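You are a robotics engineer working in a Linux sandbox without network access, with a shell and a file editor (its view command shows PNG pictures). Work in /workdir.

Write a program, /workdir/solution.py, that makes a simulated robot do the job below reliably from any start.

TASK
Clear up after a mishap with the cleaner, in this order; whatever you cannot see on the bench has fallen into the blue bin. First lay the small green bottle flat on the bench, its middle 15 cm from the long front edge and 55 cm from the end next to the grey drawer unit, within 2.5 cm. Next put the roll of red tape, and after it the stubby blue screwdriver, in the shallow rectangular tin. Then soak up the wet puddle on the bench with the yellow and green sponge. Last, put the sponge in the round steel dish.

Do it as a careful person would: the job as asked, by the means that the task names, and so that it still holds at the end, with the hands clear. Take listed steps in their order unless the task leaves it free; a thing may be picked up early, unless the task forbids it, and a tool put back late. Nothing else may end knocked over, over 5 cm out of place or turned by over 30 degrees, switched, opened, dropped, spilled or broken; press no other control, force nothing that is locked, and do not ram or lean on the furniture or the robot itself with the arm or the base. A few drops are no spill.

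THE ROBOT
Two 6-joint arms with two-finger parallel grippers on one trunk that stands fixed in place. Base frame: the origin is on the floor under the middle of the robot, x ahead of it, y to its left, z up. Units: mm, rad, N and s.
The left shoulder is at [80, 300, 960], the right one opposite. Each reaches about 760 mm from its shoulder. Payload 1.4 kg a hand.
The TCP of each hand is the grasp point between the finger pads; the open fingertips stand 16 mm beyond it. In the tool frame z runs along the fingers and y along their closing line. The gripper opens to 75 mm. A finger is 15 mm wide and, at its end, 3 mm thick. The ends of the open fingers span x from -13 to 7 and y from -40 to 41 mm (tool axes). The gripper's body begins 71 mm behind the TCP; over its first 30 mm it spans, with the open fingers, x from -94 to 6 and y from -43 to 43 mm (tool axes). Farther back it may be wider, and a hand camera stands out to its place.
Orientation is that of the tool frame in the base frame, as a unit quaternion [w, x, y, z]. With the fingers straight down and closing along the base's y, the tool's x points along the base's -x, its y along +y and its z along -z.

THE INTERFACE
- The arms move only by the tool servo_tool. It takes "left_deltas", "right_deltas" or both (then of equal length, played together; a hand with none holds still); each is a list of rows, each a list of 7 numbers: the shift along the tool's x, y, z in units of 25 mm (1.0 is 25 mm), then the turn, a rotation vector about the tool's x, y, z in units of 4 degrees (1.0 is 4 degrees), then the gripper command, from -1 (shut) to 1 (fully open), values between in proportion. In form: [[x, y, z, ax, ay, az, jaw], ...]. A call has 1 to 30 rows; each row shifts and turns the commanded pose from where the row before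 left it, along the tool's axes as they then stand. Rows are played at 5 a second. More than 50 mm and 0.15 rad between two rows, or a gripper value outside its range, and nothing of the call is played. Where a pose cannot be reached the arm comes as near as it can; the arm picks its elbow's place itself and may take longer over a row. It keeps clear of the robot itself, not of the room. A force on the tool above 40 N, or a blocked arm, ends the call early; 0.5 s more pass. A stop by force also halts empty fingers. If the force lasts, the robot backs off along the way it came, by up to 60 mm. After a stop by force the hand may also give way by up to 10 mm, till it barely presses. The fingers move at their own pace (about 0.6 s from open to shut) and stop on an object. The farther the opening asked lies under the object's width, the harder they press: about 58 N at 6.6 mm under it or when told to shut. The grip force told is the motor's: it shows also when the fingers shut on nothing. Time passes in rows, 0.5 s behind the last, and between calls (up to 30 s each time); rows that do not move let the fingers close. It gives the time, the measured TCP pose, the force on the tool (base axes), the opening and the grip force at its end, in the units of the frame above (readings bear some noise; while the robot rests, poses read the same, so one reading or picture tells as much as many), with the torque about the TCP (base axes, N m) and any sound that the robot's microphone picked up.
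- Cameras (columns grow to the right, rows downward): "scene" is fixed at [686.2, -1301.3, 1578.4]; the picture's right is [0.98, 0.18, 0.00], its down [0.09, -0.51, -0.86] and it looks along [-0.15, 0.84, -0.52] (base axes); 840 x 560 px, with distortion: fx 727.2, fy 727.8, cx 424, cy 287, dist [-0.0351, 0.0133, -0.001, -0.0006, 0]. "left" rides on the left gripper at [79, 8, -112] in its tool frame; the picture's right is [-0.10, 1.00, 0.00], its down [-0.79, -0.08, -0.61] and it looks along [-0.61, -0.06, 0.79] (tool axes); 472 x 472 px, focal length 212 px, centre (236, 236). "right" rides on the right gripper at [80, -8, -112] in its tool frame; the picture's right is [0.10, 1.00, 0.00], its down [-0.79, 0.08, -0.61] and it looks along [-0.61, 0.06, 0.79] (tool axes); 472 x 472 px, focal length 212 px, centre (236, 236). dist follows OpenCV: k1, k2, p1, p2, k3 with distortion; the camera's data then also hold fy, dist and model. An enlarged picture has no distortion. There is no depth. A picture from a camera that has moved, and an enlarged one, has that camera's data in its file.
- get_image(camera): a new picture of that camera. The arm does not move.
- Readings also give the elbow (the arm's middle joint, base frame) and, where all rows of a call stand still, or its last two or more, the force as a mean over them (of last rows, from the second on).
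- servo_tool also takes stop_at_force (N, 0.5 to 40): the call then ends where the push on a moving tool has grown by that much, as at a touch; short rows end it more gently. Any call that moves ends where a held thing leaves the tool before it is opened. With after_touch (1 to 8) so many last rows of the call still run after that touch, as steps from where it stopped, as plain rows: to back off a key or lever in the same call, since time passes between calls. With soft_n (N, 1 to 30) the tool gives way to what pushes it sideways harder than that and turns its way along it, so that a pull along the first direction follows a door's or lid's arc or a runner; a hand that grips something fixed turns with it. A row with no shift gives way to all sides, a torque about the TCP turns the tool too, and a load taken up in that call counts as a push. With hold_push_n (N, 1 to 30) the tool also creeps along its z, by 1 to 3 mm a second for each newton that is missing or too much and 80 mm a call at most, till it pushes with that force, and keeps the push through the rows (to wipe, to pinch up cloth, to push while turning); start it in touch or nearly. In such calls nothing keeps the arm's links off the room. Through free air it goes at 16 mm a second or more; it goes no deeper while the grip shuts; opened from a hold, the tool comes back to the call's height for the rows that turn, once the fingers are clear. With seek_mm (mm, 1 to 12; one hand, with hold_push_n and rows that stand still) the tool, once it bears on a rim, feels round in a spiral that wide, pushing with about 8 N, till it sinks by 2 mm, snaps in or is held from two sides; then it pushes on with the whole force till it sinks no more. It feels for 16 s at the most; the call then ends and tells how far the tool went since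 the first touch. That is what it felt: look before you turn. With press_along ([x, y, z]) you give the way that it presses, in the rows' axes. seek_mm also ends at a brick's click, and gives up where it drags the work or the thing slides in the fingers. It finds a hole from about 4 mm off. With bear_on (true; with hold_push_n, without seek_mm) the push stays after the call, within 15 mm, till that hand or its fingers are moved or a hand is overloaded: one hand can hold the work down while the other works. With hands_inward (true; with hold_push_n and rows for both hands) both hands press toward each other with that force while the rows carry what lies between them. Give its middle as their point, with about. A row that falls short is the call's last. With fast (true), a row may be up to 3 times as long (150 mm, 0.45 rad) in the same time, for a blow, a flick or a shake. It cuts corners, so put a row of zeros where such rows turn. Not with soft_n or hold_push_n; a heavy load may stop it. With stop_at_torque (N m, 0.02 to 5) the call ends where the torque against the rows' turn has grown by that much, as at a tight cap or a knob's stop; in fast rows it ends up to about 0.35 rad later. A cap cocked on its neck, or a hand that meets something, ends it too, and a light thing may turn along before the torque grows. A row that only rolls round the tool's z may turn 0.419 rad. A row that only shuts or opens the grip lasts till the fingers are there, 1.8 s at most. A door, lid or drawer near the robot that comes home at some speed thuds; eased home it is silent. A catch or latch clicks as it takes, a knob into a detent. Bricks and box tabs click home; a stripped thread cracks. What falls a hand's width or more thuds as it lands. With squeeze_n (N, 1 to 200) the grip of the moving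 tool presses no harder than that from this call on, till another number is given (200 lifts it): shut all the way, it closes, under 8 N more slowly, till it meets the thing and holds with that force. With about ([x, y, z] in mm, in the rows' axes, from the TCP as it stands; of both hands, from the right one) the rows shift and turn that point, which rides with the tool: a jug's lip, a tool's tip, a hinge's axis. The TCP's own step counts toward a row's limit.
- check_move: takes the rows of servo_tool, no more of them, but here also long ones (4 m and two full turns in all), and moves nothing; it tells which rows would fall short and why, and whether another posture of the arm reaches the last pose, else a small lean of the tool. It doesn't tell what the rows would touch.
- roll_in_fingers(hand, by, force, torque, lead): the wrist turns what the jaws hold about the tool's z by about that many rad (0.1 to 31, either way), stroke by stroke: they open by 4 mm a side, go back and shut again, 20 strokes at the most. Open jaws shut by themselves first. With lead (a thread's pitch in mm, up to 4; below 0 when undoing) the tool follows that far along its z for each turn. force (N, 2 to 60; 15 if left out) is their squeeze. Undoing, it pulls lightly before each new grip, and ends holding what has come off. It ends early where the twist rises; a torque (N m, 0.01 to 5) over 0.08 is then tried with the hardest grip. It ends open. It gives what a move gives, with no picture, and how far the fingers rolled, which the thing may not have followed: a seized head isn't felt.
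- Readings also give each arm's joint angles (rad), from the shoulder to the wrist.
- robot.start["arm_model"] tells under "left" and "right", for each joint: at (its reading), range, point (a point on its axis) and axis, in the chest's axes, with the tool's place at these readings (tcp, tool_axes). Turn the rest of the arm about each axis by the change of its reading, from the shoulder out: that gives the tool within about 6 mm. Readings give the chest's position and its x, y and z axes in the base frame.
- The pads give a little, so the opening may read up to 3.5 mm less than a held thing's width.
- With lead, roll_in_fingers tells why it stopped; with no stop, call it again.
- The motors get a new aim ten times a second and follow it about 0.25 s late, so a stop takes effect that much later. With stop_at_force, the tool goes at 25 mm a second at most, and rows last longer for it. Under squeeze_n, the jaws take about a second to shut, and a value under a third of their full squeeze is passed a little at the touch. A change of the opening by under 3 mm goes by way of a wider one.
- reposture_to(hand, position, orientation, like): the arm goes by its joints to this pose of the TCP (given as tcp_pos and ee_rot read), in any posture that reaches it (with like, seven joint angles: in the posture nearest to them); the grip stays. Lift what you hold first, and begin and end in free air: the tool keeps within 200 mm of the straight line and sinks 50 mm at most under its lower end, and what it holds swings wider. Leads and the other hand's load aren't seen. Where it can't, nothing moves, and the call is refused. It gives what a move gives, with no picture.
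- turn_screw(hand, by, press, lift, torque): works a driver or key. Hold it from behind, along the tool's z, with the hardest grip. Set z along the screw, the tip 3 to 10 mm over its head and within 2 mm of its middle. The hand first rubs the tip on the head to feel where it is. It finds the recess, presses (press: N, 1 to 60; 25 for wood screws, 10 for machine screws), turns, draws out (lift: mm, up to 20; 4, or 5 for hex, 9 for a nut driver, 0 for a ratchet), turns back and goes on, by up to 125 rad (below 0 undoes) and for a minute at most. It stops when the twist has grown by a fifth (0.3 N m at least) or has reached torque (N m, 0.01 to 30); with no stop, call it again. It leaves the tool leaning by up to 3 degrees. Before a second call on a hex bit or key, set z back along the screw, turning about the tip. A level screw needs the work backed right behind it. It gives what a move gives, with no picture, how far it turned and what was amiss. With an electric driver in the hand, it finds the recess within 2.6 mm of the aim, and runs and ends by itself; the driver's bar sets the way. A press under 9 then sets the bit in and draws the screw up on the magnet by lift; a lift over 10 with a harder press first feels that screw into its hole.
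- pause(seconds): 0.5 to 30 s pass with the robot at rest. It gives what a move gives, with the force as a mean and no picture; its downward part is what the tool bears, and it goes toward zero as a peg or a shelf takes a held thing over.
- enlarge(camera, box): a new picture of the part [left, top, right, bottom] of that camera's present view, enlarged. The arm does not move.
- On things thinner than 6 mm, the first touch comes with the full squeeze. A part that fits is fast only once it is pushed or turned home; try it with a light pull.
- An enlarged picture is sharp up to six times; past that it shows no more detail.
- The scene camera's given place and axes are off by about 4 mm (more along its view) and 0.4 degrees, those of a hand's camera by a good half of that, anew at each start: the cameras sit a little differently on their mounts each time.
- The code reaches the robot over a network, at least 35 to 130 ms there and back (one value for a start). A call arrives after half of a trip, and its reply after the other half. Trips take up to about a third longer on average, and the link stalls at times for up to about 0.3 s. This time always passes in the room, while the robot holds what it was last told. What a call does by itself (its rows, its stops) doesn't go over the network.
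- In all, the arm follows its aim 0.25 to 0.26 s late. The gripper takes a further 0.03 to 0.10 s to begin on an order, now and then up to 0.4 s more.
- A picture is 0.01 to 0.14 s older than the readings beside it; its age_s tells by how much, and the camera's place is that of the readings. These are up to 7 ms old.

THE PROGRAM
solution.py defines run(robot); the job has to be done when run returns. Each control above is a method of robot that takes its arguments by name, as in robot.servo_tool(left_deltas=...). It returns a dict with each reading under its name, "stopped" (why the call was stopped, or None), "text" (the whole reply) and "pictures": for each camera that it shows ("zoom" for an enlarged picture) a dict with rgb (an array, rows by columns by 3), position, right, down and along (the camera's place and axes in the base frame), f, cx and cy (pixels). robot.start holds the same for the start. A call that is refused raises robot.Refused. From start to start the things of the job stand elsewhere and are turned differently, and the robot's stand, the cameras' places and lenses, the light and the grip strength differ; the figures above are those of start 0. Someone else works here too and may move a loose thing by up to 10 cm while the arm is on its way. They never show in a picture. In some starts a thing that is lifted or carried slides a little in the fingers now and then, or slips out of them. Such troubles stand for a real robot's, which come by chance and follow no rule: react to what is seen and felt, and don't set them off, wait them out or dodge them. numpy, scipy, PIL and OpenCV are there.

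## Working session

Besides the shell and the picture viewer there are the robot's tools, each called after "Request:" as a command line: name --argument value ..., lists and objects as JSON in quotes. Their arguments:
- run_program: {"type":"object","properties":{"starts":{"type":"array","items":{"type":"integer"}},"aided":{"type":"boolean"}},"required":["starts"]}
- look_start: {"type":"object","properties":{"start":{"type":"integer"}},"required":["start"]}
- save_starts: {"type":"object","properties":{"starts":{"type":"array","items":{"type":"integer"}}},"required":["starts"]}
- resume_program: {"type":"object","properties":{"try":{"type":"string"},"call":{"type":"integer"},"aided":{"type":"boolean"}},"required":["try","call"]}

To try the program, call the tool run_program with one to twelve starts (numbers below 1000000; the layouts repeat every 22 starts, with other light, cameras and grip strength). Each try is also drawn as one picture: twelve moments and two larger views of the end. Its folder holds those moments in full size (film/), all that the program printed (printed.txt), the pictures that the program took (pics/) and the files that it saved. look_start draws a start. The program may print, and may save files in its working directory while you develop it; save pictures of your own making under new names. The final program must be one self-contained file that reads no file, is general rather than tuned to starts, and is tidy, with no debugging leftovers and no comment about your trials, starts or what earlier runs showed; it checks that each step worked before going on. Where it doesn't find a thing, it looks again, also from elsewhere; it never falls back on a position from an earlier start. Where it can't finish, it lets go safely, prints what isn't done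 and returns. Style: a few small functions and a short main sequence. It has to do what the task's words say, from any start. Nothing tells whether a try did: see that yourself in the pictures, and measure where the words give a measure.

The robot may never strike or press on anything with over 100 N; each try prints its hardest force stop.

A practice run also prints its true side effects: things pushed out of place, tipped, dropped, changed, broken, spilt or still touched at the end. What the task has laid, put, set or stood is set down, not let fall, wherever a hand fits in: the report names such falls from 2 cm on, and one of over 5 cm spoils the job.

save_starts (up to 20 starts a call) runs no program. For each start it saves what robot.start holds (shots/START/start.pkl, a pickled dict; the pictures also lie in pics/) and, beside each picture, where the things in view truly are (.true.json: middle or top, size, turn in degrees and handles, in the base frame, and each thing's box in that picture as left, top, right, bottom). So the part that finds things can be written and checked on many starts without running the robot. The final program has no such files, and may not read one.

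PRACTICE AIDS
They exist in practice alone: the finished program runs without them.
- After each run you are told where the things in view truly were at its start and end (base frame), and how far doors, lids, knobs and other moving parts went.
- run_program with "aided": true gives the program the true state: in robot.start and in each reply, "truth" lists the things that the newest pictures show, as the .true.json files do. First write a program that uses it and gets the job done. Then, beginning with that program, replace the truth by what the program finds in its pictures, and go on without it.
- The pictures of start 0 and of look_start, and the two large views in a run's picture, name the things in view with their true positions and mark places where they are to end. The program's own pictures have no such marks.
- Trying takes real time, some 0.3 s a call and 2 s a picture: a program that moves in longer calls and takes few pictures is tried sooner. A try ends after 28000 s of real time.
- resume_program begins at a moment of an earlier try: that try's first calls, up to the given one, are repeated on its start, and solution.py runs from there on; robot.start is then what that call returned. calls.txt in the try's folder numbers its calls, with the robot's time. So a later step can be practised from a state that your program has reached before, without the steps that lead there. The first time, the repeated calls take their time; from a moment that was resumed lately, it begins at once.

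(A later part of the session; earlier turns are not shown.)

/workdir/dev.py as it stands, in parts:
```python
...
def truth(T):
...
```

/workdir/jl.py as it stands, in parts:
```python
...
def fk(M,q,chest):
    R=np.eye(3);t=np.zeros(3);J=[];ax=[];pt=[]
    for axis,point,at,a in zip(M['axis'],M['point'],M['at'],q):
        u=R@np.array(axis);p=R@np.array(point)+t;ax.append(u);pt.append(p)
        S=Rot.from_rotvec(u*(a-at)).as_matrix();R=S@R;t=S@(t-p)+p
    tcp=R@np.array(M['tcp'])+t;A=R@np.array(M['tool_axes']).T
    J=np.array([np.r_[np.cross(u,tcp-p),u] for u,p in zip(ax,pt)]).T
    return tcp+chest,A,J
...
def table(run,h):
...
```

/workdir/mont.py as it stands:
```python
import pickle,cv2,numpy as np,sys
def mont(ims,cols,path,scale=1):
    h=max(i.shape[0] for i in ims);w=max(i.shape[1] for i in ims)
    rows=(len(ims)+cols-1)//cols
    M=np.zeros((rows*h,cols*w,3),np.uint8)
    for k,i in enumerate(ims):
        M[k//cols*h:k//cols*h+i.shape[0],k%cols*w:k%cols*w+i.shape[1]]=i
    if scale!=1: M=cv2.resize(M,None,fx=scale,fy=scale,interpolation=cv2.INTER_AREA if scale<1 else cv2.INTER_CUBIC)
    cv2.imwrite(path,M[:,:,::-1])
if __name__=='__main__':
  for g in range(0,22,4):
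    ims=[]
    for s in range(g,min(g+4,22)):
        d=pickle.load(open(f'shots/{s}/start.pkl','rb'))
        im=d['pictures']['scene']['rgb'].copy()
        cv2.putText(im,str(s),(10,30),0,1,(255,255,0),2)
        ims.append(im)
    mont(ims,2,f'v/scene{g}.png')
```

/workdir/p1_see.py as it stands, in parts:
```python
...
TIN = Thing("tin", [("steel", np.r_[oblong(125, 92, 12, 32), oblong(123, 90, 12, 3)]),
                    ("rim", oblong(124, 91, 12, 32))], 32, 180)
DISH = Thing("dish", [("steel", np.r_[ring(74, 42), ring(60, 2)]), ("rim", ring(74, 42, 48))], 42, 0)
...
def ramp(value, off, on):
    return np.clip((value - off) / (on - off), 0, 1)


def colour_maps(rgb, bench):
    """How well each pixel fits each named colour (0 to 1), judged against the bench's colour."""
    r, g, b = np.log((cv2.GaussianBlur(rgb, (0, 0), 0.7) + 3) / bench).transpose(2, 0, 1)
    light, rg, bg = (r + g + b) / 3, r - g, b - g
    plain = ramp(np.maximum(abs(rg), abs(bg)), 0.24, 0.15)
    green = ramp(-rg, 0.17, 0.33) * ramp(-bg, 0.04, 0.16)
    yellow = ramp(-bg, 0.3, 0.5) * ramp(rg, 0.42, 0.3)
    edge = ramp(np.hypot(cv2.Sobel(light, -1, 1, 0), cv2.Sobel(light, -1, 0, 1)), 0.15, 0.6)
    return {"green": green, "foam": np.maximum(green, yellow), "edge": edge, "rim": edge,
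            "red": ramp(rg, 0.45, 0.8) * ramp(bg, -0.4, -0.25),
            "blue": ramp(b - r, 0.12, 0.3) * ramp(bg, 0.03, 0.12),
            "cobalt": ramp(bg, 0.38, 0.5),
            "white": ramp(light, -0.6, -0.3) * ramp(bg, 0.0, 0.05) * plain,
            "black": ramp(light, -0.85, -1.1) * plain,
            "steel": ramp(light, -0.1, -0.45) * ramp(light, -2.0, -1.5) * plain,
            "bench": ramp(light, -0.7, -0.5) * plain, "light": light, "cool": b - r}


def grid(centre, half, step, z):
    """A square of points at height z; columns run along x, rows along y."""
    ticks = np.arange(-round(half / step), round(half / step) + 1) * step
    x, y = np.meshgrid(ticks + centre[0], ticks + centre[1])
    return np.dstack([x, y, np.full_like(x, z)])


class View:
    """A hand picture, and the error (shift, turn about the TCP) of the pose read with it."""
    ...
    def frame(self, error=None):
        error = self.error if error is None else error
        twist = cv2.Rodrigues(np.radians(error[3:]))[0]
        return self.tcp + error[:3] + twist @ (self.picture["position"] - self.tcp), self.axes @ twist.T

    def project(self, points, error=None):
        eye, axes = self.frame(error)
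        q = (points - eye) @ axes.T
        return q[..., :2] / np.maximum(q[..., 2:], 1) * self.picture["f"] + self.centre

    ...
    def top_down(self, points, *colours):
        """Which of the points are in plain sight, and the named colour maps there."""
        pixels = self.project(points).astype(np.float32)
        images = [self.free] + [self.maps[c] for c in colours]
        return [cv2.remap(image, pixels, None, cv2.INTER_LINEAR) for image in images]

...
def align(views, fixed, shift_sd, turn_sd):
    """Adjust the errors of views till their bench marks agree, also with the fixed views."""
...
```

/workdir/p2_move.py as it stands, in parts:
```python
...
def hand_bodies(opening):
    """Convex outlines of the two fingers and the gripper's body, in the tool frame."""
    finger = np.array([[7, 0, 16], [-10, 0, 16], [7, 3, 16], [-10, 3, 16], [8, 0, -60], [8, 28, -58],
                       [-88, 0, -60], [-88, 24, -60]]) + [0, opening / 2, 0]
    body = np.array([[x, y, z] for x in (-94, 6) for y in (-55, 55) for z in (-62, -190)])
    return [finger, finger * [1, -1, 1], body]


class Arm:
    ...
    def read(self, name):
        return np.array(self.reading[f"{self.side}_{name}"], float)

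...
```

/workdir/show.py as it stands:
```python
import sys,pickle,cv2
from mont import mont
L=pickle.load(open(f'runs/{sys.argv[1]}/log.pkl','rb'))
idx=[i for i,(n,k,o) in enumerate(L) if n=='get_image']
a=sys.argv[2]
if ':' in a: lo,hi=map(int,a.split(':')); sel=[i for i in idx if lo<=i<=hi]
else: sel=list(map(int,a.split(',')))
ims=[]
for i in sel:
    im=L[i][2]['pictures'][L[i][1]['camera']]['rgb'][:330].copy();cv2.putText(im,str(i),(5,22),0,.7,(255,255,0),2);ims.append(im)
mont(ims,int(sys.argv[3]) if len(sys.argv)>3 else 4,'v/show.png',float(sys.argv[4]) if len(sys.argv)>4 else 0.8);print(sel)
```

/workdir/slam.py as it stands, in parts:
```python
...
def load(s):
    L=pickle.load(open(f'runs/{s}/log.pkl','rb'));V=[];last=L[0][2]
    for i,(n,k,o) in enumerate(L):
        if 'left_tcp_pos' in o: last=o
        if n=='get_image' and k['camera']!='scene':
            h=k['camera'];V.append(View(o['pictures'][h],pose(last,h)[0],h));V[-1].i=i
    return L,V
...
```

View /workdir/start0/pics/000_scene.png

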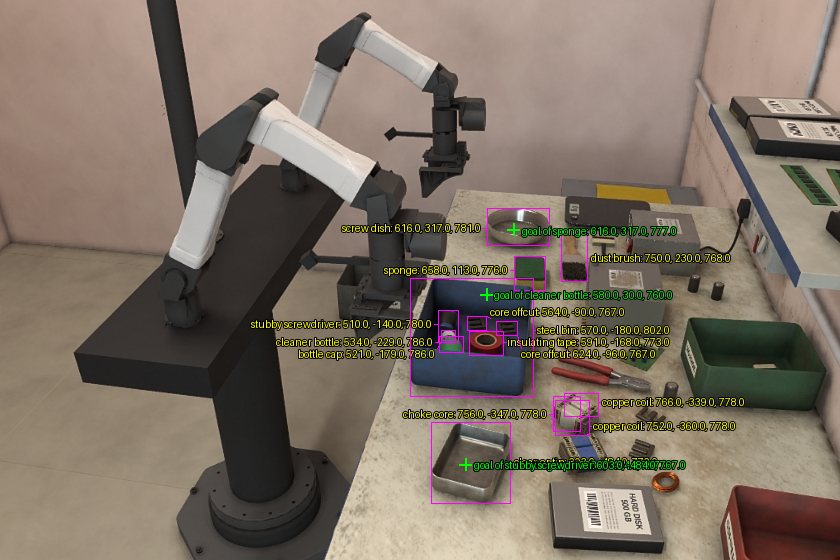

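```bash
cd /workdir && ls runs/008_start27 runs/008_start27/film && tail -20 runs/008_start27/calls.txt && python3 jl.py 008_start27 right
```

```text
runs/008_start27:
calls.txt
film
film.png
log.pkl
pics
printed.txt
solution.py

runs/008_start27/film:
00_0s.png
01_6s.png
02_12s.png
03_18s.png
04_24s.png
05_31s.png
06_37s.png
07_44s.png
08_53s.png
09_59s.png
10_64s.png
11_67s.png
32 40.6 s servo_tool
33 40.7 s get_image
34 44.0 s servo_tool
35 44.0 s get_image
36 46.5 s servo_tool
37 46.6 s get_image
38 48.5 s servo_tool
39 48.6 s get_image
40 52.6 s servo_tool
41 52.6 s get_image
42 58.7 s servo_tool
43 58.7 s get_image
44 60.8 s servo_tool
45 61.6 s servo_tool
46 62.5 s servo_tool
47 62.6 s get_image
48 64.3 s servo_tool
49 65.1 s servo_tool
50 65.1 s get_image
51 67.1 s servo_tool
1 cmd-meas [-0.07  0.61 -0.45  0.    0.16 -0.38] moved [ 30.3   0.9 -26.5  13.6   0.6   0.2] fkerr 0.2
3 cmd-meas [-0.25  1.24 -1.97  1.17 -0.17  0.31] moved [-30.3   0.1   0.4  -0.4  -0.6  -0.6] fkerr 0.05
5 cmd-meas [-0.16  1.13 -1.13  0.47 -0.02  0.46] moved [-31.9  -0.2  -1.3   1.5   0.8   0.8] fkerr 0.1
38 cmd-meas [ 0.15  0.65 -0.98  2.72 -0.3  -0.32] moved [  5.6  22.3 -23.4   4.3  -2.   -0. ] fkerr 0.33
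40 cmd-meas [-0.21  1.31 -1.2  12.91  0.21 -0.63] moved [41.9  1.9 -8.3 -4.3  3.7  1.2] fkerr 0.1
42 cmd-meas [ 0.04 -1.26  0.93  1.49 -0.37  0.29] moved [  1.4 -13.1  28.6   6.3  -3.6  93.6] fkerr 0.08
44 cmd-meas [ 0.08 -0.    1.49 -1.03  0.32  0.04] moved [  0.7   2.8   7.  -13.5   1.6   2. ] fkerr 0.19
45 cmd-meas [ 0.05 -0.86  1.22 -0.9   0.18 -0.29] moved [ 0.1 -0.   0.7 -2.9  0.2 -0.4] fkerr 0.26
46 cmd-meas [-0.11 -1.36  0.59 -0.76 -0.26  0.08] moved [ 0.1 -0.4 -0.1 -0.2 -0.1  0.2] fkerr 0.11
48 cmd-meas [-0.08  0.11  0.93 -0.38  0.19  0.36] moved [ 0.   2.4  3.5 -5.4  0.2  1.1] fkerr 0.13
49 cmd-meas [-0.23 -1.42  0.82 -0.13  0.04 -0.16] moved [-0.1 -0.2  0.4 -0.2  0.2  0.8] fkerr 0.17
51 cmd-meas [-0.18 -1.13 -0.11  0.22  0.15 -0.2 ] moved [ -0.4  -3.8 -10.2  13.4  -0.   -1.5] fkerr 0.09
```

```bash
cd /workdir && python3 -c "
import cv2,numpy as np
from mont import mont
ims=[cv2.imread('runs/008_start27/film/'+f)[:,:,::-1] for f in ['07_44s.png','08_53s.png','09_59s.png','10_64s.png']]
mont(ims,2,'v/m.png',0.9)
" && python3 show.py 008_start27 6,39,41,43 4 0.8 && python3 -c "
import pickle,numpy as np
np.set_printoptions(precision=2,suppress=True,linewidth=160)
L=pickle.load(open('/workdir/runs/008_start27/log.pkl','rb'))
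for i in (38,40,42):
    print(L[i][2]['text'][:900]); print(np.array(L[i][1]['right_deltas']))
"
```

```text
[6, 39, 41, 43]
clock: 48.5
left_tcp_pos: [464.6, 479.3, 940.4]
left_ee_rot: [0.035, -0.211, 0.977, 0.007]
left_ft_force: [-5.3, -2.4, -1.8]
left_wrist_torque: [0.0, -0.1, -0.02]
left_opening: 75.0
left_finger_force: 0.2
left_joint angles: [-0.417, 0.876, 0.0, 0.717, 1.477, 1.571, 0.009]
left_elbow: [263.8, 390.8, 1128.3]
right_tcp_pos: [477.0, -502.2, 935.1]
right_ee_rot: [0.079, 0.229, 0.97, -0.005]
right_ft_force: [-12.4, 6.0, -5.5]
right_wrist_torque: [-0.2, -0.25, -0.07]
right_opening: 74.9
right_finger_force: 0.1
right_joint angles: [-0.461, 0.869, 0.0, 0.747, 1.368, 1.546, 0.003]
right_elbow: [258.8, -401.4, 1131.3]
right joints allow a turn about the tool's z of: [2.094, -2.094]
chest position: [0.0, -0.1, 960.0]
chest axes: [[1.0, 0.0, -0.0001], [0.0, 1.0, 0.0], [0.0001, 0.0, 1.0]]
[[-0.38  0.67  0.66 -0.31  0.34 -0.44  1.  ]
 [-0.41  0.47  0.65 -0.15  0.33 -0.36  1.  ]
 [-0.44  0.44  0.65 -0.16  0.32 -0.47  1.  ]
 [-0.46  0.43  0.64 -0.17  0.29 -0.37  1.  ]]
clock: 52.6
left_tcp_pos: [464.7, 479.4, 940.5]
left_ee_rot: [0.035, -0.211, 0.977, 0.007]
left_ft_force: [-5.1, -3.2, -2.4]
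left_wrist_torque: [0.02, -0.11, -0.01]
left_opening: 75.0
left_finger_force: 0.0
left_joint angles: [-0.419, 0.876, 0.0, 0.717, 1.477, 1.571, 0.009]
left_elbow: [263.8, 390.8, 1128.3]
right_tcp_pos: [550.0, -169.8, 958.5]
right_ee_rot: [0.171, -0.117, 0.978, 0.006]
right_ft_force: [-17.7, -4.6, -10.5]
right_wrist_torque: [0.45, -1.47, 0.08]
right_opening: 74.9
right_finger_force: 0.0
right_joint angles: [0.271, 0.904, 0.0, 0.599, 1.297, 1.609, 0.026]
right_elbow: [278.3, -238.9, 1122.0]
right joints allow a turn about the tool's z of: [2.094, -2.094]
chest position: [-0.1, -0.1, 960.0]
chest axes: [[1.0, 0.0, 0.0], [0.0, 1.0, 0.0], [0.0, 0.0, 1.0]]
[[ 0.29  0.84 -0.4   0.12 -0.21 -0.79  1.  ]
 [ 0.28  0.92 -0.07 -0.03  0.04 -0.78  1.  ]
 [ 0.23  0.93 -0.06 -0.03  0.02 -0.78  1.  ]
 [ 0.18  0.95 -0.06 -0.03  0.01 -0.72  1.  ]
 [ 0.13  0.96 -0.06 -0.03  0.   -0.72  1.  ]
 [ 0.08  0.96 -0.06 -0.03 -0.01 -0.78  1.  ]
 [ 0.07  0.96 -0.07 -0.03  0.06 -0.78  1.  ]
 [-0.09  0.97  0.05 -0.03  0.01 -0.78  1.  ]
 [-0.04  0.97  0.15 -0.02  0.15 -0.79  1.  ]
 [-0.13  0.96 -0.05 -0.02 -0.03 -0.78  1.  ]
 [-0.18  0.95 -0.05 -0.02 -0.04 -0.78  1.  ]
 [-0.23  0.94 -0.05 -0.02 -0.05 -0.78  1.  ]
 [-0.28  0.91 -0.05 -0.02 -0.07 -0.84  1.  ]]
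clock: 58.7
left_tcp_pos: [464.7, 479.4, 940.3]
left_ee_rot: [0.035, -0.211, 0.977, 0.007]
left_ft_force: [-4.9, -1.7, -1.6]
left_wrist_torque: [-0.01, -0.16, 0.02]
left_opening: 75.0
left_finger_force: 0.2
left_joint angles: [-0.417, 0.876, 0.0, 0.716, 1.477, 1.571, 0.009]
left_elbow: [263.8, 390.8, 1128.3]
right_tcp_pos: [459.0, -128.6, 935.9]
right_ee_rot: [-0.021, 0.63, 0.776, -0.01]
right_ft_force: [2.0, 0.0, -0.6]
right_wrist_torque: [0.07, -0.24, 0.03]
right_opening: 74.9
right_finger_force: 0.0
right_joint angles: [0.297, 0.677, 0.0, 1.098, 1.408, 1.548, 1.66]
right_elbow: [238.7, -246.9, 1165.7]
right joints allow a turn about the tool's z of: [0.349, -0.698]
chest position: [-0.1, -0.1, 960.0]
chest axes: [[1.0, 0.0, 0.0], [0.0, 1.0, 0.0], [0.0, 0.0, 1.0]]
[[-0.04  0.06 -0.33 -0.16 -0.34  1.13  1.  ]
 [ 0.12  0.07  0.01 -0.01  0.18  0.98  1.  ]
 [ 0.14  0.1   0.38  0.03  0.4   0.95  1.  ]
 [ 0.08  0.09 -0.2  -0.03  0.03  0.97  1.  ]
 [ 0.04  0.1  -0.12 -0.04 -0.    0.97  1.  ]
 [ 0.15  0.07  0.38  0.12  0.41  0.96  1.  ]
 [ 0.02  0.11 -0.33 -0.09 -0.13  0.97  1.  ]
 [ 0.11  0.07  0.02  0.03  0.12  0.96  1.  ]
 [ 0.11  0.06  0.03  0.04  0.12  0.96  1.  ]
 [ 0.12  0.05  0.03  0.04  0.12  0.96  1.  ]
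 [ 0.13  0.06  0.03  0.05  0.12  0.95  1.  ]
 [ 0.15  0.07  0.03  0.05  0.12  0.93  1.  ]
 [ 0.18  0.07  0.03  0.06  0.12  0.91  1.  ]
 [ 0.13  0.02  0.03  0.07  0.1   0.96  1.  ]
 [ 0.13  0.01  0.03  0.08  0.1   0.96  1.  ]
 [ 0.13  0.    0.03  0.09  0.09  0.96  1.  ]
 [ 0.13 -0.01  0.03  0.09  0.08  0.96  1.  ]
 [ 0.12 -0.01  0.03  0.1   0.08  0.96  1.  ]
 [ 0.12 -0.02  0.03  0.1   0.07  0.96  1.  ]
 [ 0.12 -0.03  0.03  0.11  0.06  0.96  1.  ]
 [ 0.12 -0.04  0.03  0.11  0.06  0.96  1.  ]
 [ 0.12 -0.05  0.03  0.11  0.05  0.96  1.  ]
 [ 0.11 -0.05  0.03  0.11  0.04  0.96  1.  ]
 [ 0.11 -0.06  0.04  0.12  0.03  0.96  1.  ]]
```

View /workdir/v/m.png

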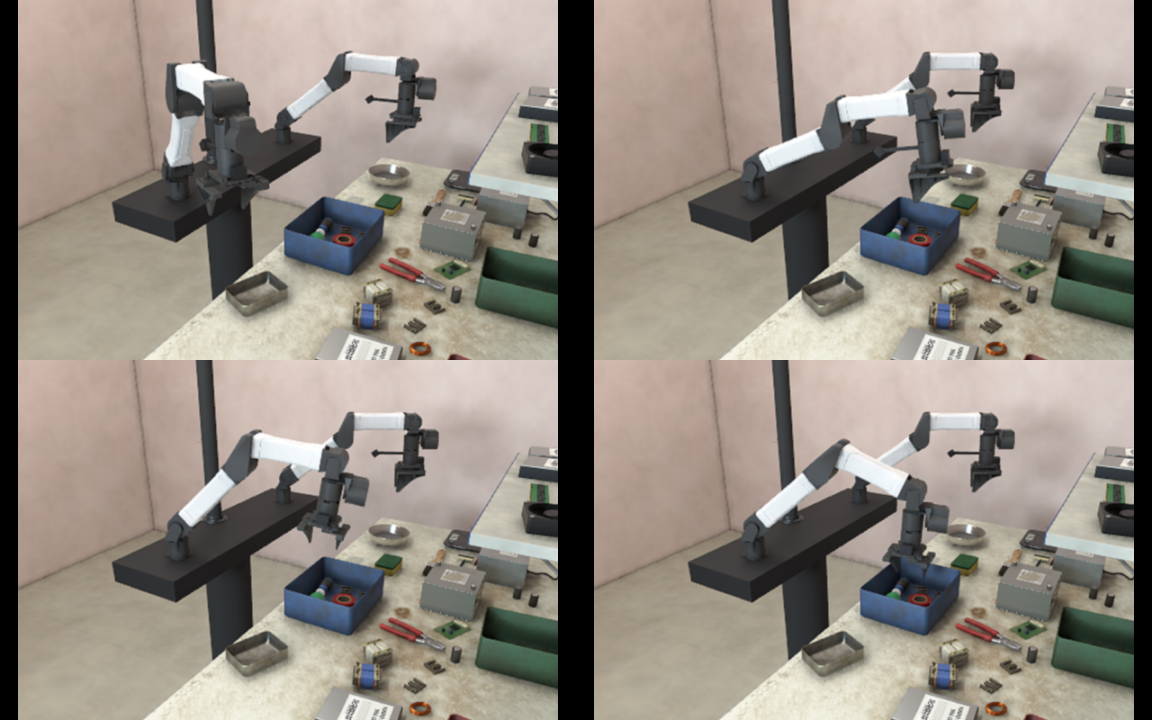

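```bash
cd /workdir && cat > /tmp/a.py <<'E'
import sys; sys.path.insert(0,'/workdir')
from jl import *
import glob
for run in sorted(glob.glob('/workdir/runs/00[5678]_*')):
    run=run.split('/')[-1]
    L=pickle.load(open(f'runs/{run}/log.pkl','rb'));S=L[0][2]
    for h in ('left','right'):
        M=S['arm_model'][h]
        for i,qm,qc,dq,o,k,e in table(run,h):
            d=np.degrees(qc-qm)
            if abs(d[4])>2.2 or (run=='008_start27' and h=='right'):
                _,_,J=fk(M,qm,np.array(S['chest position']))
                tau=J.T@np.r_[np.array(o[h+'_ft_force'])/1000,o[h+'_wrist_torque']]
                print(run,h,i,'q',qm[[0,1,3,4,5,6]],'lag',d[[0,1,3,4,5,6]],'tau',tau[[0,1,3,4,5,6]])
print(M['range'])
E
python3 /tmp/a.py
```

```text
005_start19 right 29 q [0.07 0.62 1.71 0.81 1.61 1.4 ] lag [ 0.1   1.9   1.16 -2.52  0.   -0.23] tau [ 0.26 -2.9  -1.73  0.15 -0.07  0.12]
005_start19 right 30 q [0.07 0.62 1.71 0.8  1.61 1.4 ] lag [-0.09  4.64  2.03 -4.35  0.05 -0.32] tau [ 0.13 -6.12 -3.51  0.6   0.22  0.12]
005_start19 right 31 q [0.08 0.63 1.71 0.81 1.63 1.41] lag [-0.62  6.85  3.16 -6.46 -0.65 -0.61] tau [ 0.99 -8.54 -3.97  1.52  0.26  0.03]
005_start19 right 32 q [0.08 0.64 1.71 0.81 1.63 1.41] lag [-1.1   8.46  3.86 -8.5  -1.36 -0.88] tau [  1.15 -10.94  -5.41   1.75   0.32   0.09]
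005_start19 right 33 q [0.08 0.63 1.7  0.86 1.63 1.41] lag [ -1.7   10.76   4.95 -13.4   -2.31  -1.24] tau [ 0.18 -1.04 -0.05  0.63  0.07  0.01]
006_start1 left 81 q [0.41 1.09 0.54 0.83 1.56 0.42] lag [  5.32  22.61 -22.28  14.59   2.27   0.14] tau [-0.04  0.52  1.4   1.69 -0.06 -0.13]
006_start1 left 82 q [0.42 1.07 0.68 0.73 1.56 0.42] lag [  5.29   3.19 -22.99  -3.41   2.5    0.12] tau [-0.19 -1.66 -3.33 -3.27  0.13  0.16]
006_start1 left 83 q [0.42 1.02 0.69 0.73 1.56 0.42] lag [  5.3   22.99 -30.56   7.32   2.44  -0.06] tau [-0.09  0.2  -0.1  -0.26  0.04 -0.04]
006_start1 left 84 q [0.42 1.02 0.69 0.74 1.57 0.42] lag [  5.15   4.32 -22.42  -6.82   2.21  -0.12] tau [-0.44  0.69  0.68  0.47  0.08 -0.07]
006_start1 left 87 q [0.42 1.23 0.54 0.74 1.55 0.42] lag [  4.74  22.72 -22.63  22.74   1.5   -0.34] tau [ 0.38 -0.45 -0.08  0.19 -0.16  0.02]
006_start1 left 88 q [0.42 1.22 0.63 0.7  1.54 0.41] lag [  4.63  22.75 -22.63  22.73   1.4   -0.23] tau [ 0.07 -1.63 -2.74 -2.63  0.16  0.19]
006_start1 left 89 q [0.41 1.17 0.67 0.7  1.54 0.41] lag [  4.55  -0.2  -22.5   -4.61   1.29  -0.3 ] tau [-0.55 -1.25 -3.05 -3.16  0.35  0.14]
006_start1 left 90 q [0.41 1.16 0.68 0.69 1.53 0.41] lag [  4.8   -0.19 -22.63  -4.87   1.84  -0.02] tau [ 0.59  0.88  0.99  0.74 -0.14  0.02]
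006_start1 left 91 q [0.41 1.16 0.66 0.68 1.54 0.41] lag [  4.81  -0.09 -13.39  -3.92   1.92  -0.12] tau [-0.5  -0.89 -2.21 -2.34  0.21  0.12]
006_start1 left 92 q [0.41 1.16 0.66 0.69 1.54 0.41] lag [  4.92  22.84 -23.32  20.36   2.05  -0.05] tau [-0.39 -1.34 -1.38 -0.99  0.12  0.05]
006_start1 left 94 q [0.42 1.25 0.63 0.65 1.56 0.41] lag [  4.8   22.71 -22.51  22.68   0.98  -0.13] tau [-0.21  0.13  2.17  2.79 -0.03 -0.24]
006_start1 left 95 q [0.41 1.25 0.67 0.61 1.56 0.41] lag [  4.98  22.97 -23.03  22.99   0.12   0.1 ] tau [-0.52 -4.61 -4.15 -2.56  0.33  0.13]
006_start1 left 96 q [0.41 1.26 0.66 0.62 1.55 0.41] lag [  5.05  23.08 -23.28  23.25  -0.27   0.18] tau [-0.76 -0.1   0.23  0.32  0.3  -0.15]
006_start1 left 97 q [0.41 1.24 0.71 0.59 1.55 0.41] lag [  5.18  22.72 -22.63  22.75  -0.53   0.38] tau [-0.33 -2.06 -0.86  0.13  0.27 -0.07]
006_start1 left 98 q [0.41 1.23 0.71 0.59 1.54 0.41] lag [  5.26  22.76 -22.65  22.83  -0.48   0.44] tau [-1.27 -0.06  0.45  0.57  0.43 -0.2 ]
006_start1 left 99 q [0.41 1.23 0.71 0.63 1.52 0.41] lag [  5.19  23.01 -23.17  23.11   0.93   0.57] tau [-0.62  1.91  2.79  2.37  0.17 -0.31]
006_start1 left 101 q [0.42 1.23 0.71 0.64 1.5  0.42] lag [  4.8   22.86 -22.65  22.78   1.75  -0.27] tau [ 0.11  0.31  1.08  1.14 -0.09 -0.1 ]
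006_start1 left 103 q [0.42 1.23 0.71 0.64 1.5  0.42] lag [  4.81  22.89 -22.73  22.82   1.82  -0.04] tau [ 0.25  0.71  0.9   0.72 -0.07  0.02]
006_start1 left 105 q [0.41 0.99 0.79 0.68 1.54 0.41] lag [  4.9   13.38 -22.9   -2.89   2.19  -0.27] tau [ 0.07 -0.92 -3.01 -3.05  0.13  0.27]
006_start1 left 107 q [0.4  0.27 1.88 0.38 1.54 0.4 ] lag [  5.56  11.9   -3.05 -20.27   2.36   0.42] tau [ 0.41 -0.65 -2.33 -1.51 -0.12  0.19]
006_start1 left 108 q [0.39 0.27 1.88 0.4  1.53 0.39] lag [  5.57  11.23  -3.69 -19.36   1.89   0.33] tau [ 0.19  1.49  1.29  0.39  0.03 -0.01]
006_start1 left 109 q [0.38 0.27 1.84 0.42 1.52 0.39] lag [  5.74  10.76  -2.69 -19.2    2.     0.35] tau [ 0.56  0.77  1.    0.44 -0.14  0.03]
006_start1 left 110 q [0.38 0.27 1.84 0.43 1.52 0.39] lag [  5.73  11.02  -2.64 -19.34   2.12   0.57] tau [-0.24  0.78  1.79  1.05  0.07 -0.08]
006_start1 left 112 q [0.4  0.47 2.01 0.07 1.53 0.39] lag [  5.47  17.01 -13.87 -13.52   2.28   0.45] tau [-0.49 -1.11 -0.77 -0.22  0.1  -0.01]
006_start1 left 113 q [0.4  0.47 2.04 0.04 1.54 0.39] lag [  5.24  17.32 -14.4  -13.24   2.12   0.25] tau [-0.24 -0.87 -0.53 -0.13  0.   -0.  ]
006_start1 left 114 q [0.39 0.47 2.04 0.04 1.54 0.39] lag [  5.22  17.07 -14.18 -13.19   1.94   0.14] tau [ 0.1  -0.74 -0.58 -0.19 -0.09  0.09]
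006_start1 left 116 q [ 0.39  0.53  2.06 -0.04  1.54  0.39] lag [  5.14  13.51 -15.02  -8.61   1.99   0.16] tau [ 0.15 -1.32 -0.08  0.26 -0.15  0.04]
006_start1 right 58 q [-0.16  0.56  1.39  1.13  1.54 -2.05] lag [-16.22  16.11 -30.19  12.84  -2.22 -89.97] tau [ 0.54  0.1  -1.21 -1.22 -0.18 -0.23]
006_start1 right 59 q [-0.16  0.56  1.39  1.13  1.54 -2.05] lag [ -15.85   60.31  -74.52   51.77   -2.73 -126.5 ] tau [ 0.14 -0.67 -1.54 -1.13  0.05 -0.15]
006_start1 right 60 q [-0.16  0.56  1.39  1.14  1.54 -2.05] lag [ -11.44   57.04  -68.7    46.67   -2.92 -158.67] tau [-0.11  0.4  -0.72 -0.92  0.01 -0.1 ]
006_start1 right 61 q [-0.16  0.56  1.39  1.13  1.54 -2.05] lag [ -5.08  53.89 -68.72  45.8   -2.8  171.09] tau [ 0.18  0.6  -0.41 -0.77 -0.06 -0.09]
006_start1 right 62 q [-0.16  0.56  1.39  1.14  1.54 -2.05] lag [  1.63  64.55 -68.7   58.19  -2.37 141.19] tau [ 0.01  0.41 -0.58 -0.81 -0.05 -0.07]
006_start1 right 64 q [-0.16  0.56  1.39  1.13  1.54 -2.05] lag [  8.13  67.62 -68.7   55.7   -3.54 110.99] tau [-0.33  0.39 -0.05 -0.28  0.12 -0.02]
006_start1 right 65 q [-0.16  0.56  1.4   1.12  1.54 -2.05] lag [ 11.97  34.08 -35.86   6.65  -3.19  78.25] tau [ 0.13 -0.27 -1.24 -1.03  0.02 -0.15]
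006_start1 right 66 q [-0.16  0.56  1.4   1.12  1.54 -2.05] lag [ 10.74  23.96   6.27 -22.54  -1.24  40.71] tau [-0.56  0.17  0.01 -0.1   0.2   0.03]
006_start1 right 67 q [-0.16  0.56  1.4   1.12  1.54 -2.05] lag [  2.16  30.9   20.16 -42.56   2.72  -3.97] tau [-0.04  0.12 -0.2  -0.28 -0.06 -0.02]
006_start1 right 68 q [-0.16  0.56  1.39  1.12  1.55 -2.05] lag [-10.11  48.18   8.27 -50.43   6.09 -52.43] tau [-0.31  0.18 -0.36 -0.43  0.07 -0.03]
006_start1 right 69 q [-0.15  0.56  1.4   1.11  1.55 -2.05] lag [-17.51  78.61 -42.34 -33.77   6.13 -95.95] tau [ 0.23 -0.36 -1.68 -1.4  -0.01 -0.15]
006_start1 right 71 q [-0.15  0.56  1.43  1.06  1.55 -2.05] lag [-17.51  78.41 -44.1  -30.89   6.17 -95.97] tau [-0.02 -0.23 -0.23 -0.09 -0.02  0.  ]
008_start27 right 1 q [0.53 0.49 1.17 1.28 1.58 0.  ] lag [-0.07  0.61 -0.45  0.    0.16 -0.38] tau [-0.14  1.42  3.29  2.54 -0.04 -0.  ]
008_start27 right 3 q [-0.    0.49  1.17  1.27  1.57 -0.01] lag [-0.25  1.24 -1.97  1.17 -0.17  0.31] tau [ 0.36  0.55  1.38  1.1  -0.15  0.04]
008_start27 right 5 q [-0.56  0.48  1.15  1.3   1.58  0.01] lag [-0.16  1.13 -1.13  0.47 -0.02  0.46] tau [ 0.35  1.4   2.55  1.76 -0.14 -0.03]
008_start27 right 38 q [-0.46  0.87  0.74  1.37  1.54  0.  ] lag [ 0.15  0.65 -0.98  2.72 -0.3  -0.32] tau [-0.07  2.47  3.7   3.02  0.12  0.04]
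008_start27 right 40 q [0.27 0.91 0.6  1.3  1.61 0.03] lag [-0.21  1.31 -1.2  12.91  0.21 -0.63] tau [ 0.13  3.61  4.41  3.28 -0.14 -0.  ]
008_start27 right 42 q [0.3  0.68 1.1  1.41 1.55 1.66] lag [ 0.04 -1.26  0.93  1.49 -0.37  0.29] tau [-0.31 -0.05 -0.54 -0.71  0.13  0.05]
008_start27 right 44 q [0.31 0.73 1.22 1.17 1.57 1.69] lag [ 0.08 -0.    1.49 -1.03  0.32  0.04] tau [ 0.02  0.45  1.83  1.65  0.02 -0.32]
008_start27 right 45 q [0.31 0.73 1.23 1.12 1.58 1.69] lag [ 0.05 -0.86  1.22 -0.9   0.18 -0.29] tau [-0.12 -0.58 -1.05 -0.73 -0.04  0.21]
008_start27 right 46 q [0.31 0.72 1.23 1.12 1.58 1.69] lag [-0.11 -1.36  0.59 -0.76 -0.26  0.08] tau [-0.22  0.19 -0.72 -0.84  0.1   0.15]
008_start27 right 48 q [0.31 0.76 1.29 1.03 1.58 1.71] lag [-0.08  0.11  0.93 -0.38  0.19  0.36] tau [-0.21 -0.89 -0.76 -0.23 -0.05  0.01]
008_start27 right 49 q [0.31 0.76 1.3  1.02 1.58 1.73] lag [-0.23 -1.42  0.82 -0.13  0.04 -0.16] tau [-0.41 -0.51 -1.46 -1.15  0.07  0.17]
008_start27 right 51 q [0.3  0.69 1.12 1.26 1.58 1.7 ] lag [-0.18 -1.13 -0.11  0.22  0.15 -0.2 ] tau [-0.23 -0.15 -1.81 -1.88 -0.03  0.35]
[[-2.58309, 3.01942], [-1.53589, 2.05949], [0.0, 0.0], [0.03491, 3.05433], [-1.53589, 1.53589], [0.03491, 3.10669], [-2.05949, 2.05949]]
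```

```bash
cd /workdir && python3 - <<'E'
import pickle
L=pickle.load(open('/workdir/runs/008_start27/log.pkl','rb'))
rows=L[40][1]['right_deltas']
open('solution.py','w').write('''import numpy as np
rows=%r
def p(o): print(o['clock'],o['right_tcp_pos'],o['right_joint angles'],o['right_ft_force'],o['right_wrist_torque'],o['stopped'])
def run(robot):
    print(robot.check_move(right_deltas=rows)['text'][:600])
    for k in range(0,13,3):
        o=robot.servo_tool(right_deltas=rows[k:k+3]);p(o)
    print([l for l in o['text'].split('\\n') if not l.startswith(('left_','right_','chest'))])
    p(robot.pause(seconds=3))
    p(robot.servo_tool(right_deltas=[[0,0,0,0,0,0,1]]*3))
'''%rows)
E
```

```text
(no output)
```

Request:
resume_program --try "008_start27" --call 39

```text
start 27: the program ran to its end; ended at 59 s after 8 calls; force stops 0; side effects: none; picture: runs/009_start27/film.png
truly, at the start (base frame, mm): cleaner bottle middle [484.0, -229.0, 786.0], turned -166.0 degrees; insulating tape middle [541.0, -168.0, 773.0], turned -90.0 degrees; cleaner tin middle [465.0, -489.0, 776.0], turned -113.0 degrees; stubby screwdriver middle [460.0, -140.0, 780.0], turned -90.0 degrees; sponge middle [570.0, 119.0, 776.0]; screw dish middle [492.0, 338.0, 781.0], turned 87.0 degrees; bottle cap middle [471.0, -179.0, 786.0], turned -166.0 degrees; steel bin middle [520.0, -180.0, 802.0], turned -90.0 degrees; core offcut middle [575.0, -261.0, 767.0], turned 8.0 degrees; core offcut middle [514.0, -90.0, 767.0], turned 109.0 degrees; core offcut middle [574.0, -96.0, 767.0], turned -71.0 degrees; choke core middle [706.0, -347.0, 778.0], turned -125.0 degrees; copper coil middle [702.0, -360.0, 778.0], turned -125.0 degrees; dust brush middle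 [700.0, 230.0, 768.0], turned -86.0 degrees; copper coil middle [716.0, -339.0, 778.0], turned -125.0 degrees; scrap scale tare button middle [704.0, 410.0, 779.0], slid to -0.0 (shut 0.0, open 2.0)
truly, at the end (base frame, mm): cleaner bottle middle [484.0, -229.0, 786.0], turned -166.0 degrees; wide bench top top [600.0, -120.0, 760.0], turned -90.0 degrees; insulating tape middle [541.0, -168.0, 773.0], turned -90.0 degrees; cleaner tin middle [465.0, -489.0, 776.0], turned -113.0 degrees; stubby screwdriver middle [460.0, -140.0, 780.0], turned -90.0 degrees; sponge middle [570.0, 119.0, 776.0]; screw dish middle [492.0, 338.0, 781.0], turned 87.0 degrees; steel bin middle [520.0, -180.0, 802.0], turned -90.0 degrees; bottle cap middle [471.0, -179.0, 786.0], turned -166.0 degrees; core offcut middle [574.0, -96.0, 767.0], turned -71.0 degrees; core offcut middle [575.0, -261.0, 767.0], turned 8.0 degrees; core offcut middle [514.0, -90.0, 767.0], turned 109.0 degrees; pliers middle [754.0, -228.0, 768.0], turned -15.0 degrees; choke core middle [706.0, -347.0, 778.0], turned -125.0 degrees; copper coil middle [716.0, -339.0, 778.0], turned -125.0 degrees; copper coil middle [702.0, -360.0, 778.0], turned -125.0 degrees
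truly, parts that move: scrap scale tare button slides from 0 (shut) to 2 (open) mm: -0 at the start, -0 to -0 on the way, -0 at the end; supply rocker switch turns from -11 (shut) to 11 (open) degrees: -11 at the start, -11 to -11 on the way, -11 at the end; supply fan wheel turns from 0 (shut) to 360 (open) degrees: 0 at the start, 0 to 0 on the way, 0 at the end
every row is in reach
49.6 [477.1, -425.8, 940.2] [-0.297, 0.764, 0.0, 0.915, 1.351, 1.56, 0.002] [7.8, -2.0, 1.9] [0.02, 0.0, -0.02] None
50.8 [482.2, -354.0, 944.1] [-0.126, 0.709, 0.0, 0.995, 1.326, 1.576, 0.012] [2.5, -1.1, 0.7] [0.05, 0.02, 0.06] None
51.9 [492.2, -280.3, 948.5] [0.052, 0.744, 0.0, 0.916, 1.365, 1.593, 0.023] [-8.6, -0.7, -3.5] [0.04, -0.03, 0.05] None
53.1 [531.5, -199.7, 953.1] [0.22, 0.855, 0.0, 0.702, 1.326, 1.607, 0.03] [-15.5, -3.6, -9.2] [0.29, -1.05, 0.0] None
53.8 [553.9, -170.2, 960.2] [0.269, 0.906, 0.0, 0.592, 1.286, 1.613, 0.024] [-16.7, -5.1, -11.8] [0.5, -1.56, 0.01] None
['clock: 53.8', "right joints allow a turn about the tool's z of: [2.094, -2.094]"]
57.4 [554.9, -168.7, 959.6] [0.271, 0.906, 0.0, 0.593, 1.279, 1.613, 0.024] [-15.6, -5.1, -9.7] [0.5, -1.64, -0.03] None
58.5 [554.9, -168.7, 959.6] [0.271, 0.906, 0.0, 0.593, 1.279, 1.613, 0.024] [-14.3, -5.0, -9.9] [0.48, -1.59, 0.01] None
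```

```bash
cd /workdir
cat > off.py <<'E'
"""offline harness: rebuild Views from a log"""
import pickle,sys,os,time,types
import numpy as np
from mont import mont
np.set_printoptions(precision=1,suppress=True,linewidth=170)
src=open('p1_see.py').read()+open('p2_move.py').read()
if os.environ.get('P3'): src+=open(os.environ['P3']).read()
exec(compile(src,'sol','exec'),globals())
exec(open('dev.py').read().split('class Rec')[0])
def raw(run):
    L=pickle.load(open(f'runs/{run}/log.pkl','rb'));last=L[0][2];out=[];T=truth(last.get('truth',[]))
    for i,(n,k,o) in enumerate(L):
        if 'left_tcp_pos' in o: last=o
        T={**T,**truth(o.get('truth') or [])}
        if n=='get_image':
            h=k['camera'];p=np.array(last[h+'_tcp_pos'],float);A=Rotation.from_quat(np.roll(last[h+'_ee_rot'],-1)).as_matrix()
            out.append(types.SimpleNamespace(i=i,side=h,picture=o['pictures'][h],tcp=p,axes=A,bodies=[b@A.T+p for b in hand_bodies(last[h+'_opening'])],T=T))
    return out
RUNS=['008_start%d'%s for s in (0,7,9,12,17,20,27,33,35,36)]
def rgb_top(v,pts):
    px=v.project(pts).astype(np.float32)
    return cv2.remap(v.picture['rgb'],px,None,cv2.INTER_LINEAR),cv2.remap(v.free,px,None,cv2.INTER_LINEAR)
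E
cat > t3.py <<'E'
exec(open('off.py').read())
ims=[]
for run in RUNS:
    R=raw(run);V=[View(r.picture,r.tcp,r.bodies,np.zeros(6)) for r in R[:6]]
    align(V,[],5,3)
    pickle.dump([v.error for v in V],open(f'v/err_{run}.pkl','wb'))
    x,y=np.meshgrid(np.arange(800,220,-2.),np.arange(760,-760,-2.),indexing='ij');pts=np.dstack([x,y,x*0+760])
    acc=0;w=0
    for v in V:
        im,f=rgb_top(v,pts);k=f/(np.linalg.norm(pts-v.frame()[0],axis=2)/400)**12;acc=acc+im*k[...,None];w=w+k
    ims.append((acc/(w[...,None]+1e-12)).astype(np.uint8))
mont(ims,2,'v/m.png',1)
E
export OMP_NUM_THREADS=1 OPENBLAS_NUM_THREADS=1; time python3 t3.py
```

```text
real	0m35.688s
user	0m38.981s
sys	0m3.709s
```

View /workdir/v/m.png

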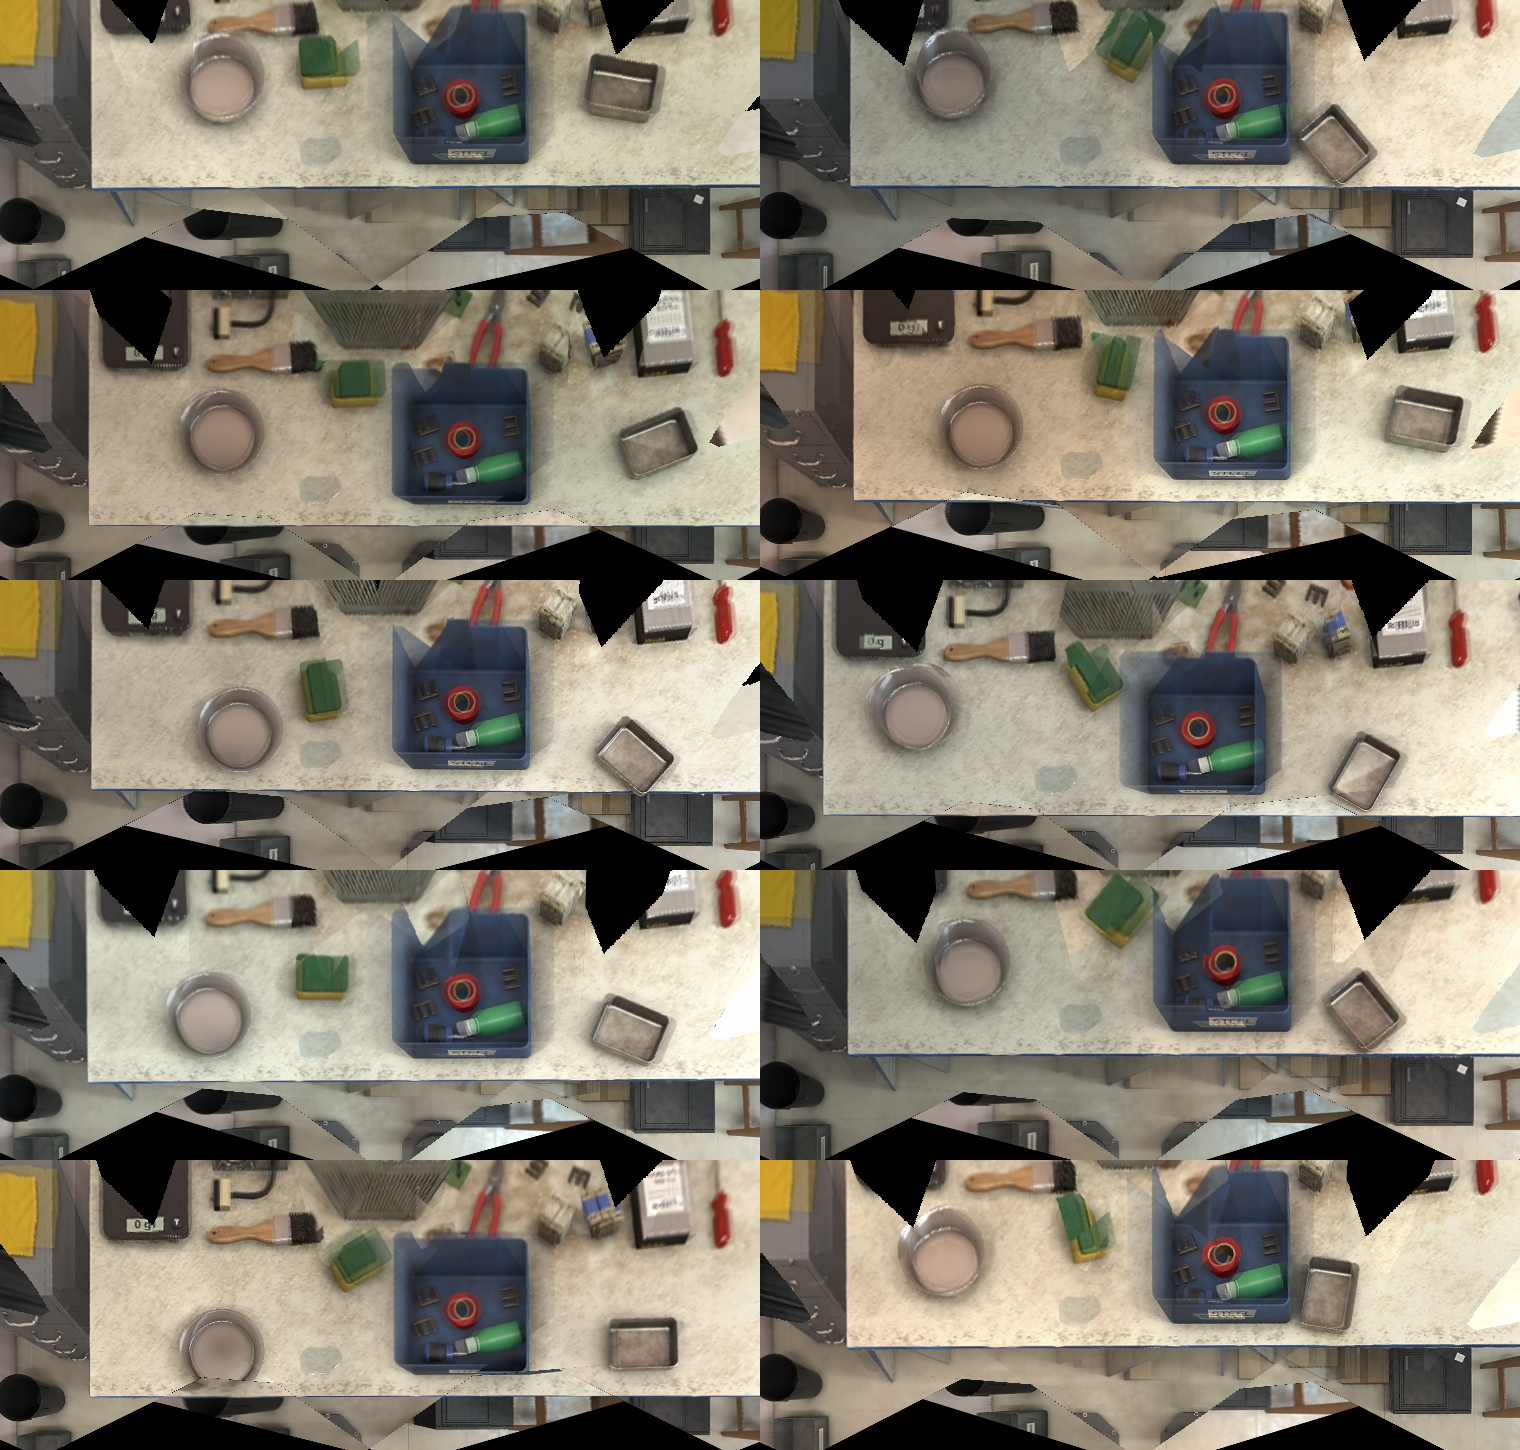

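```bash
cd /workdir && cat > t4.py <<'E'
exec(open('off.py').read())
ims=[]
for run in RUNS[:8]:
    R=raw(run);E=pickle.load(open(f'v/err_{run}.pkl','rb'))
    for th,k in ((TIN,2),(DISH,4)):
        r=R[k];v=View(r.picture,r.tcp,r.bodies,E[k])
        c=R[-1].T[th][0];pts=grid(c,110,1.3,760+th.level)
        im,f=rgb_top(v,pts);_,s,e=v.top_down(pts,'steel','edge')
        ims+= [im,np.dstack([s*255]*3).astype(np.uint8),np.dstack([e*255]*3).astype(np.uint8)]
mont(ims,6,'v/m.png',1)
E
export OMP_NUM_THREADS=1 OPENBLAS_NUM_THREADS=1; time python3 t4.py
```

```text
real	0m11.003s
user	0m11.348s
sys	0m1.790s
```

View /workdir/v/m.png

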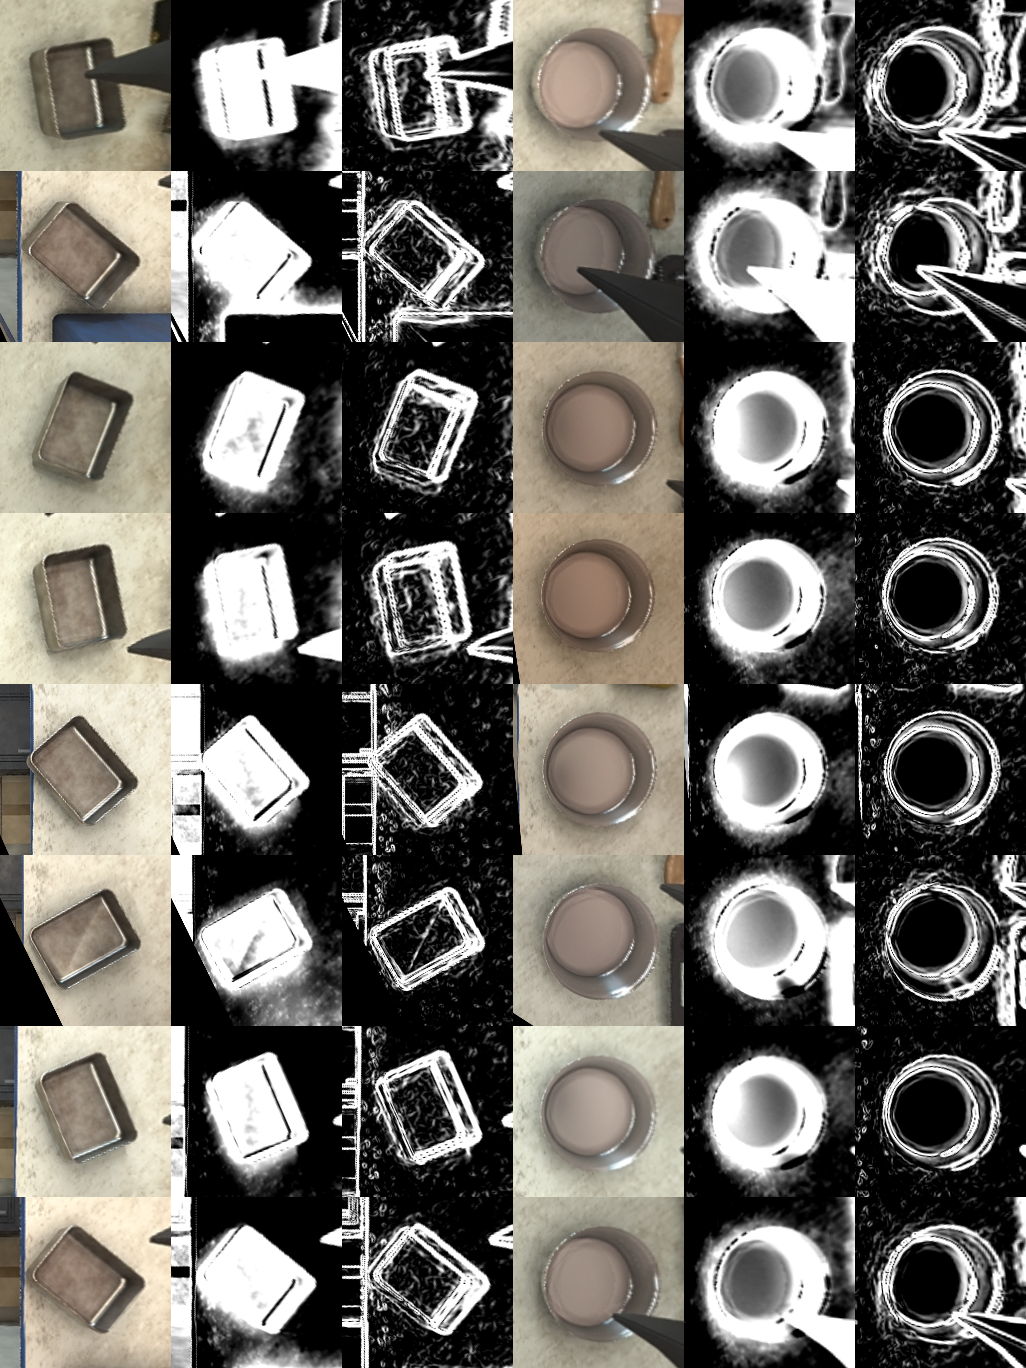

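```bash
cd /workdir && python3 - <<'E'
import re
s=open('p1_see.py').read()
s=s.replace('''"steel": ramp(light, -0.1, -0.45) * ramp(light, -2.0, -1.5) * plain,''','''"steel": np.maximum(ramp(light, -0.35, -0.6), ramp(rg + bg, 0.04, 0.1)) * ramp(light, -2.0, -1.5) * plain,"mag":rg+bg,''')
open('p1_see.py','w').write(s)
s=open('t4.py').read()
s=s.replace("'steel','edge')","'steel','mag');e=np.clip(e*3+.3,0,1)")
open('t4.py','w').write(s)
E
export OMP_NUM_THREADS=1 OPENBLAS_NUM_THREADS=1; time python3 t4.py
```

```text
real	0m8.845s
user	0m9.398s
sys	0m1.398s
```

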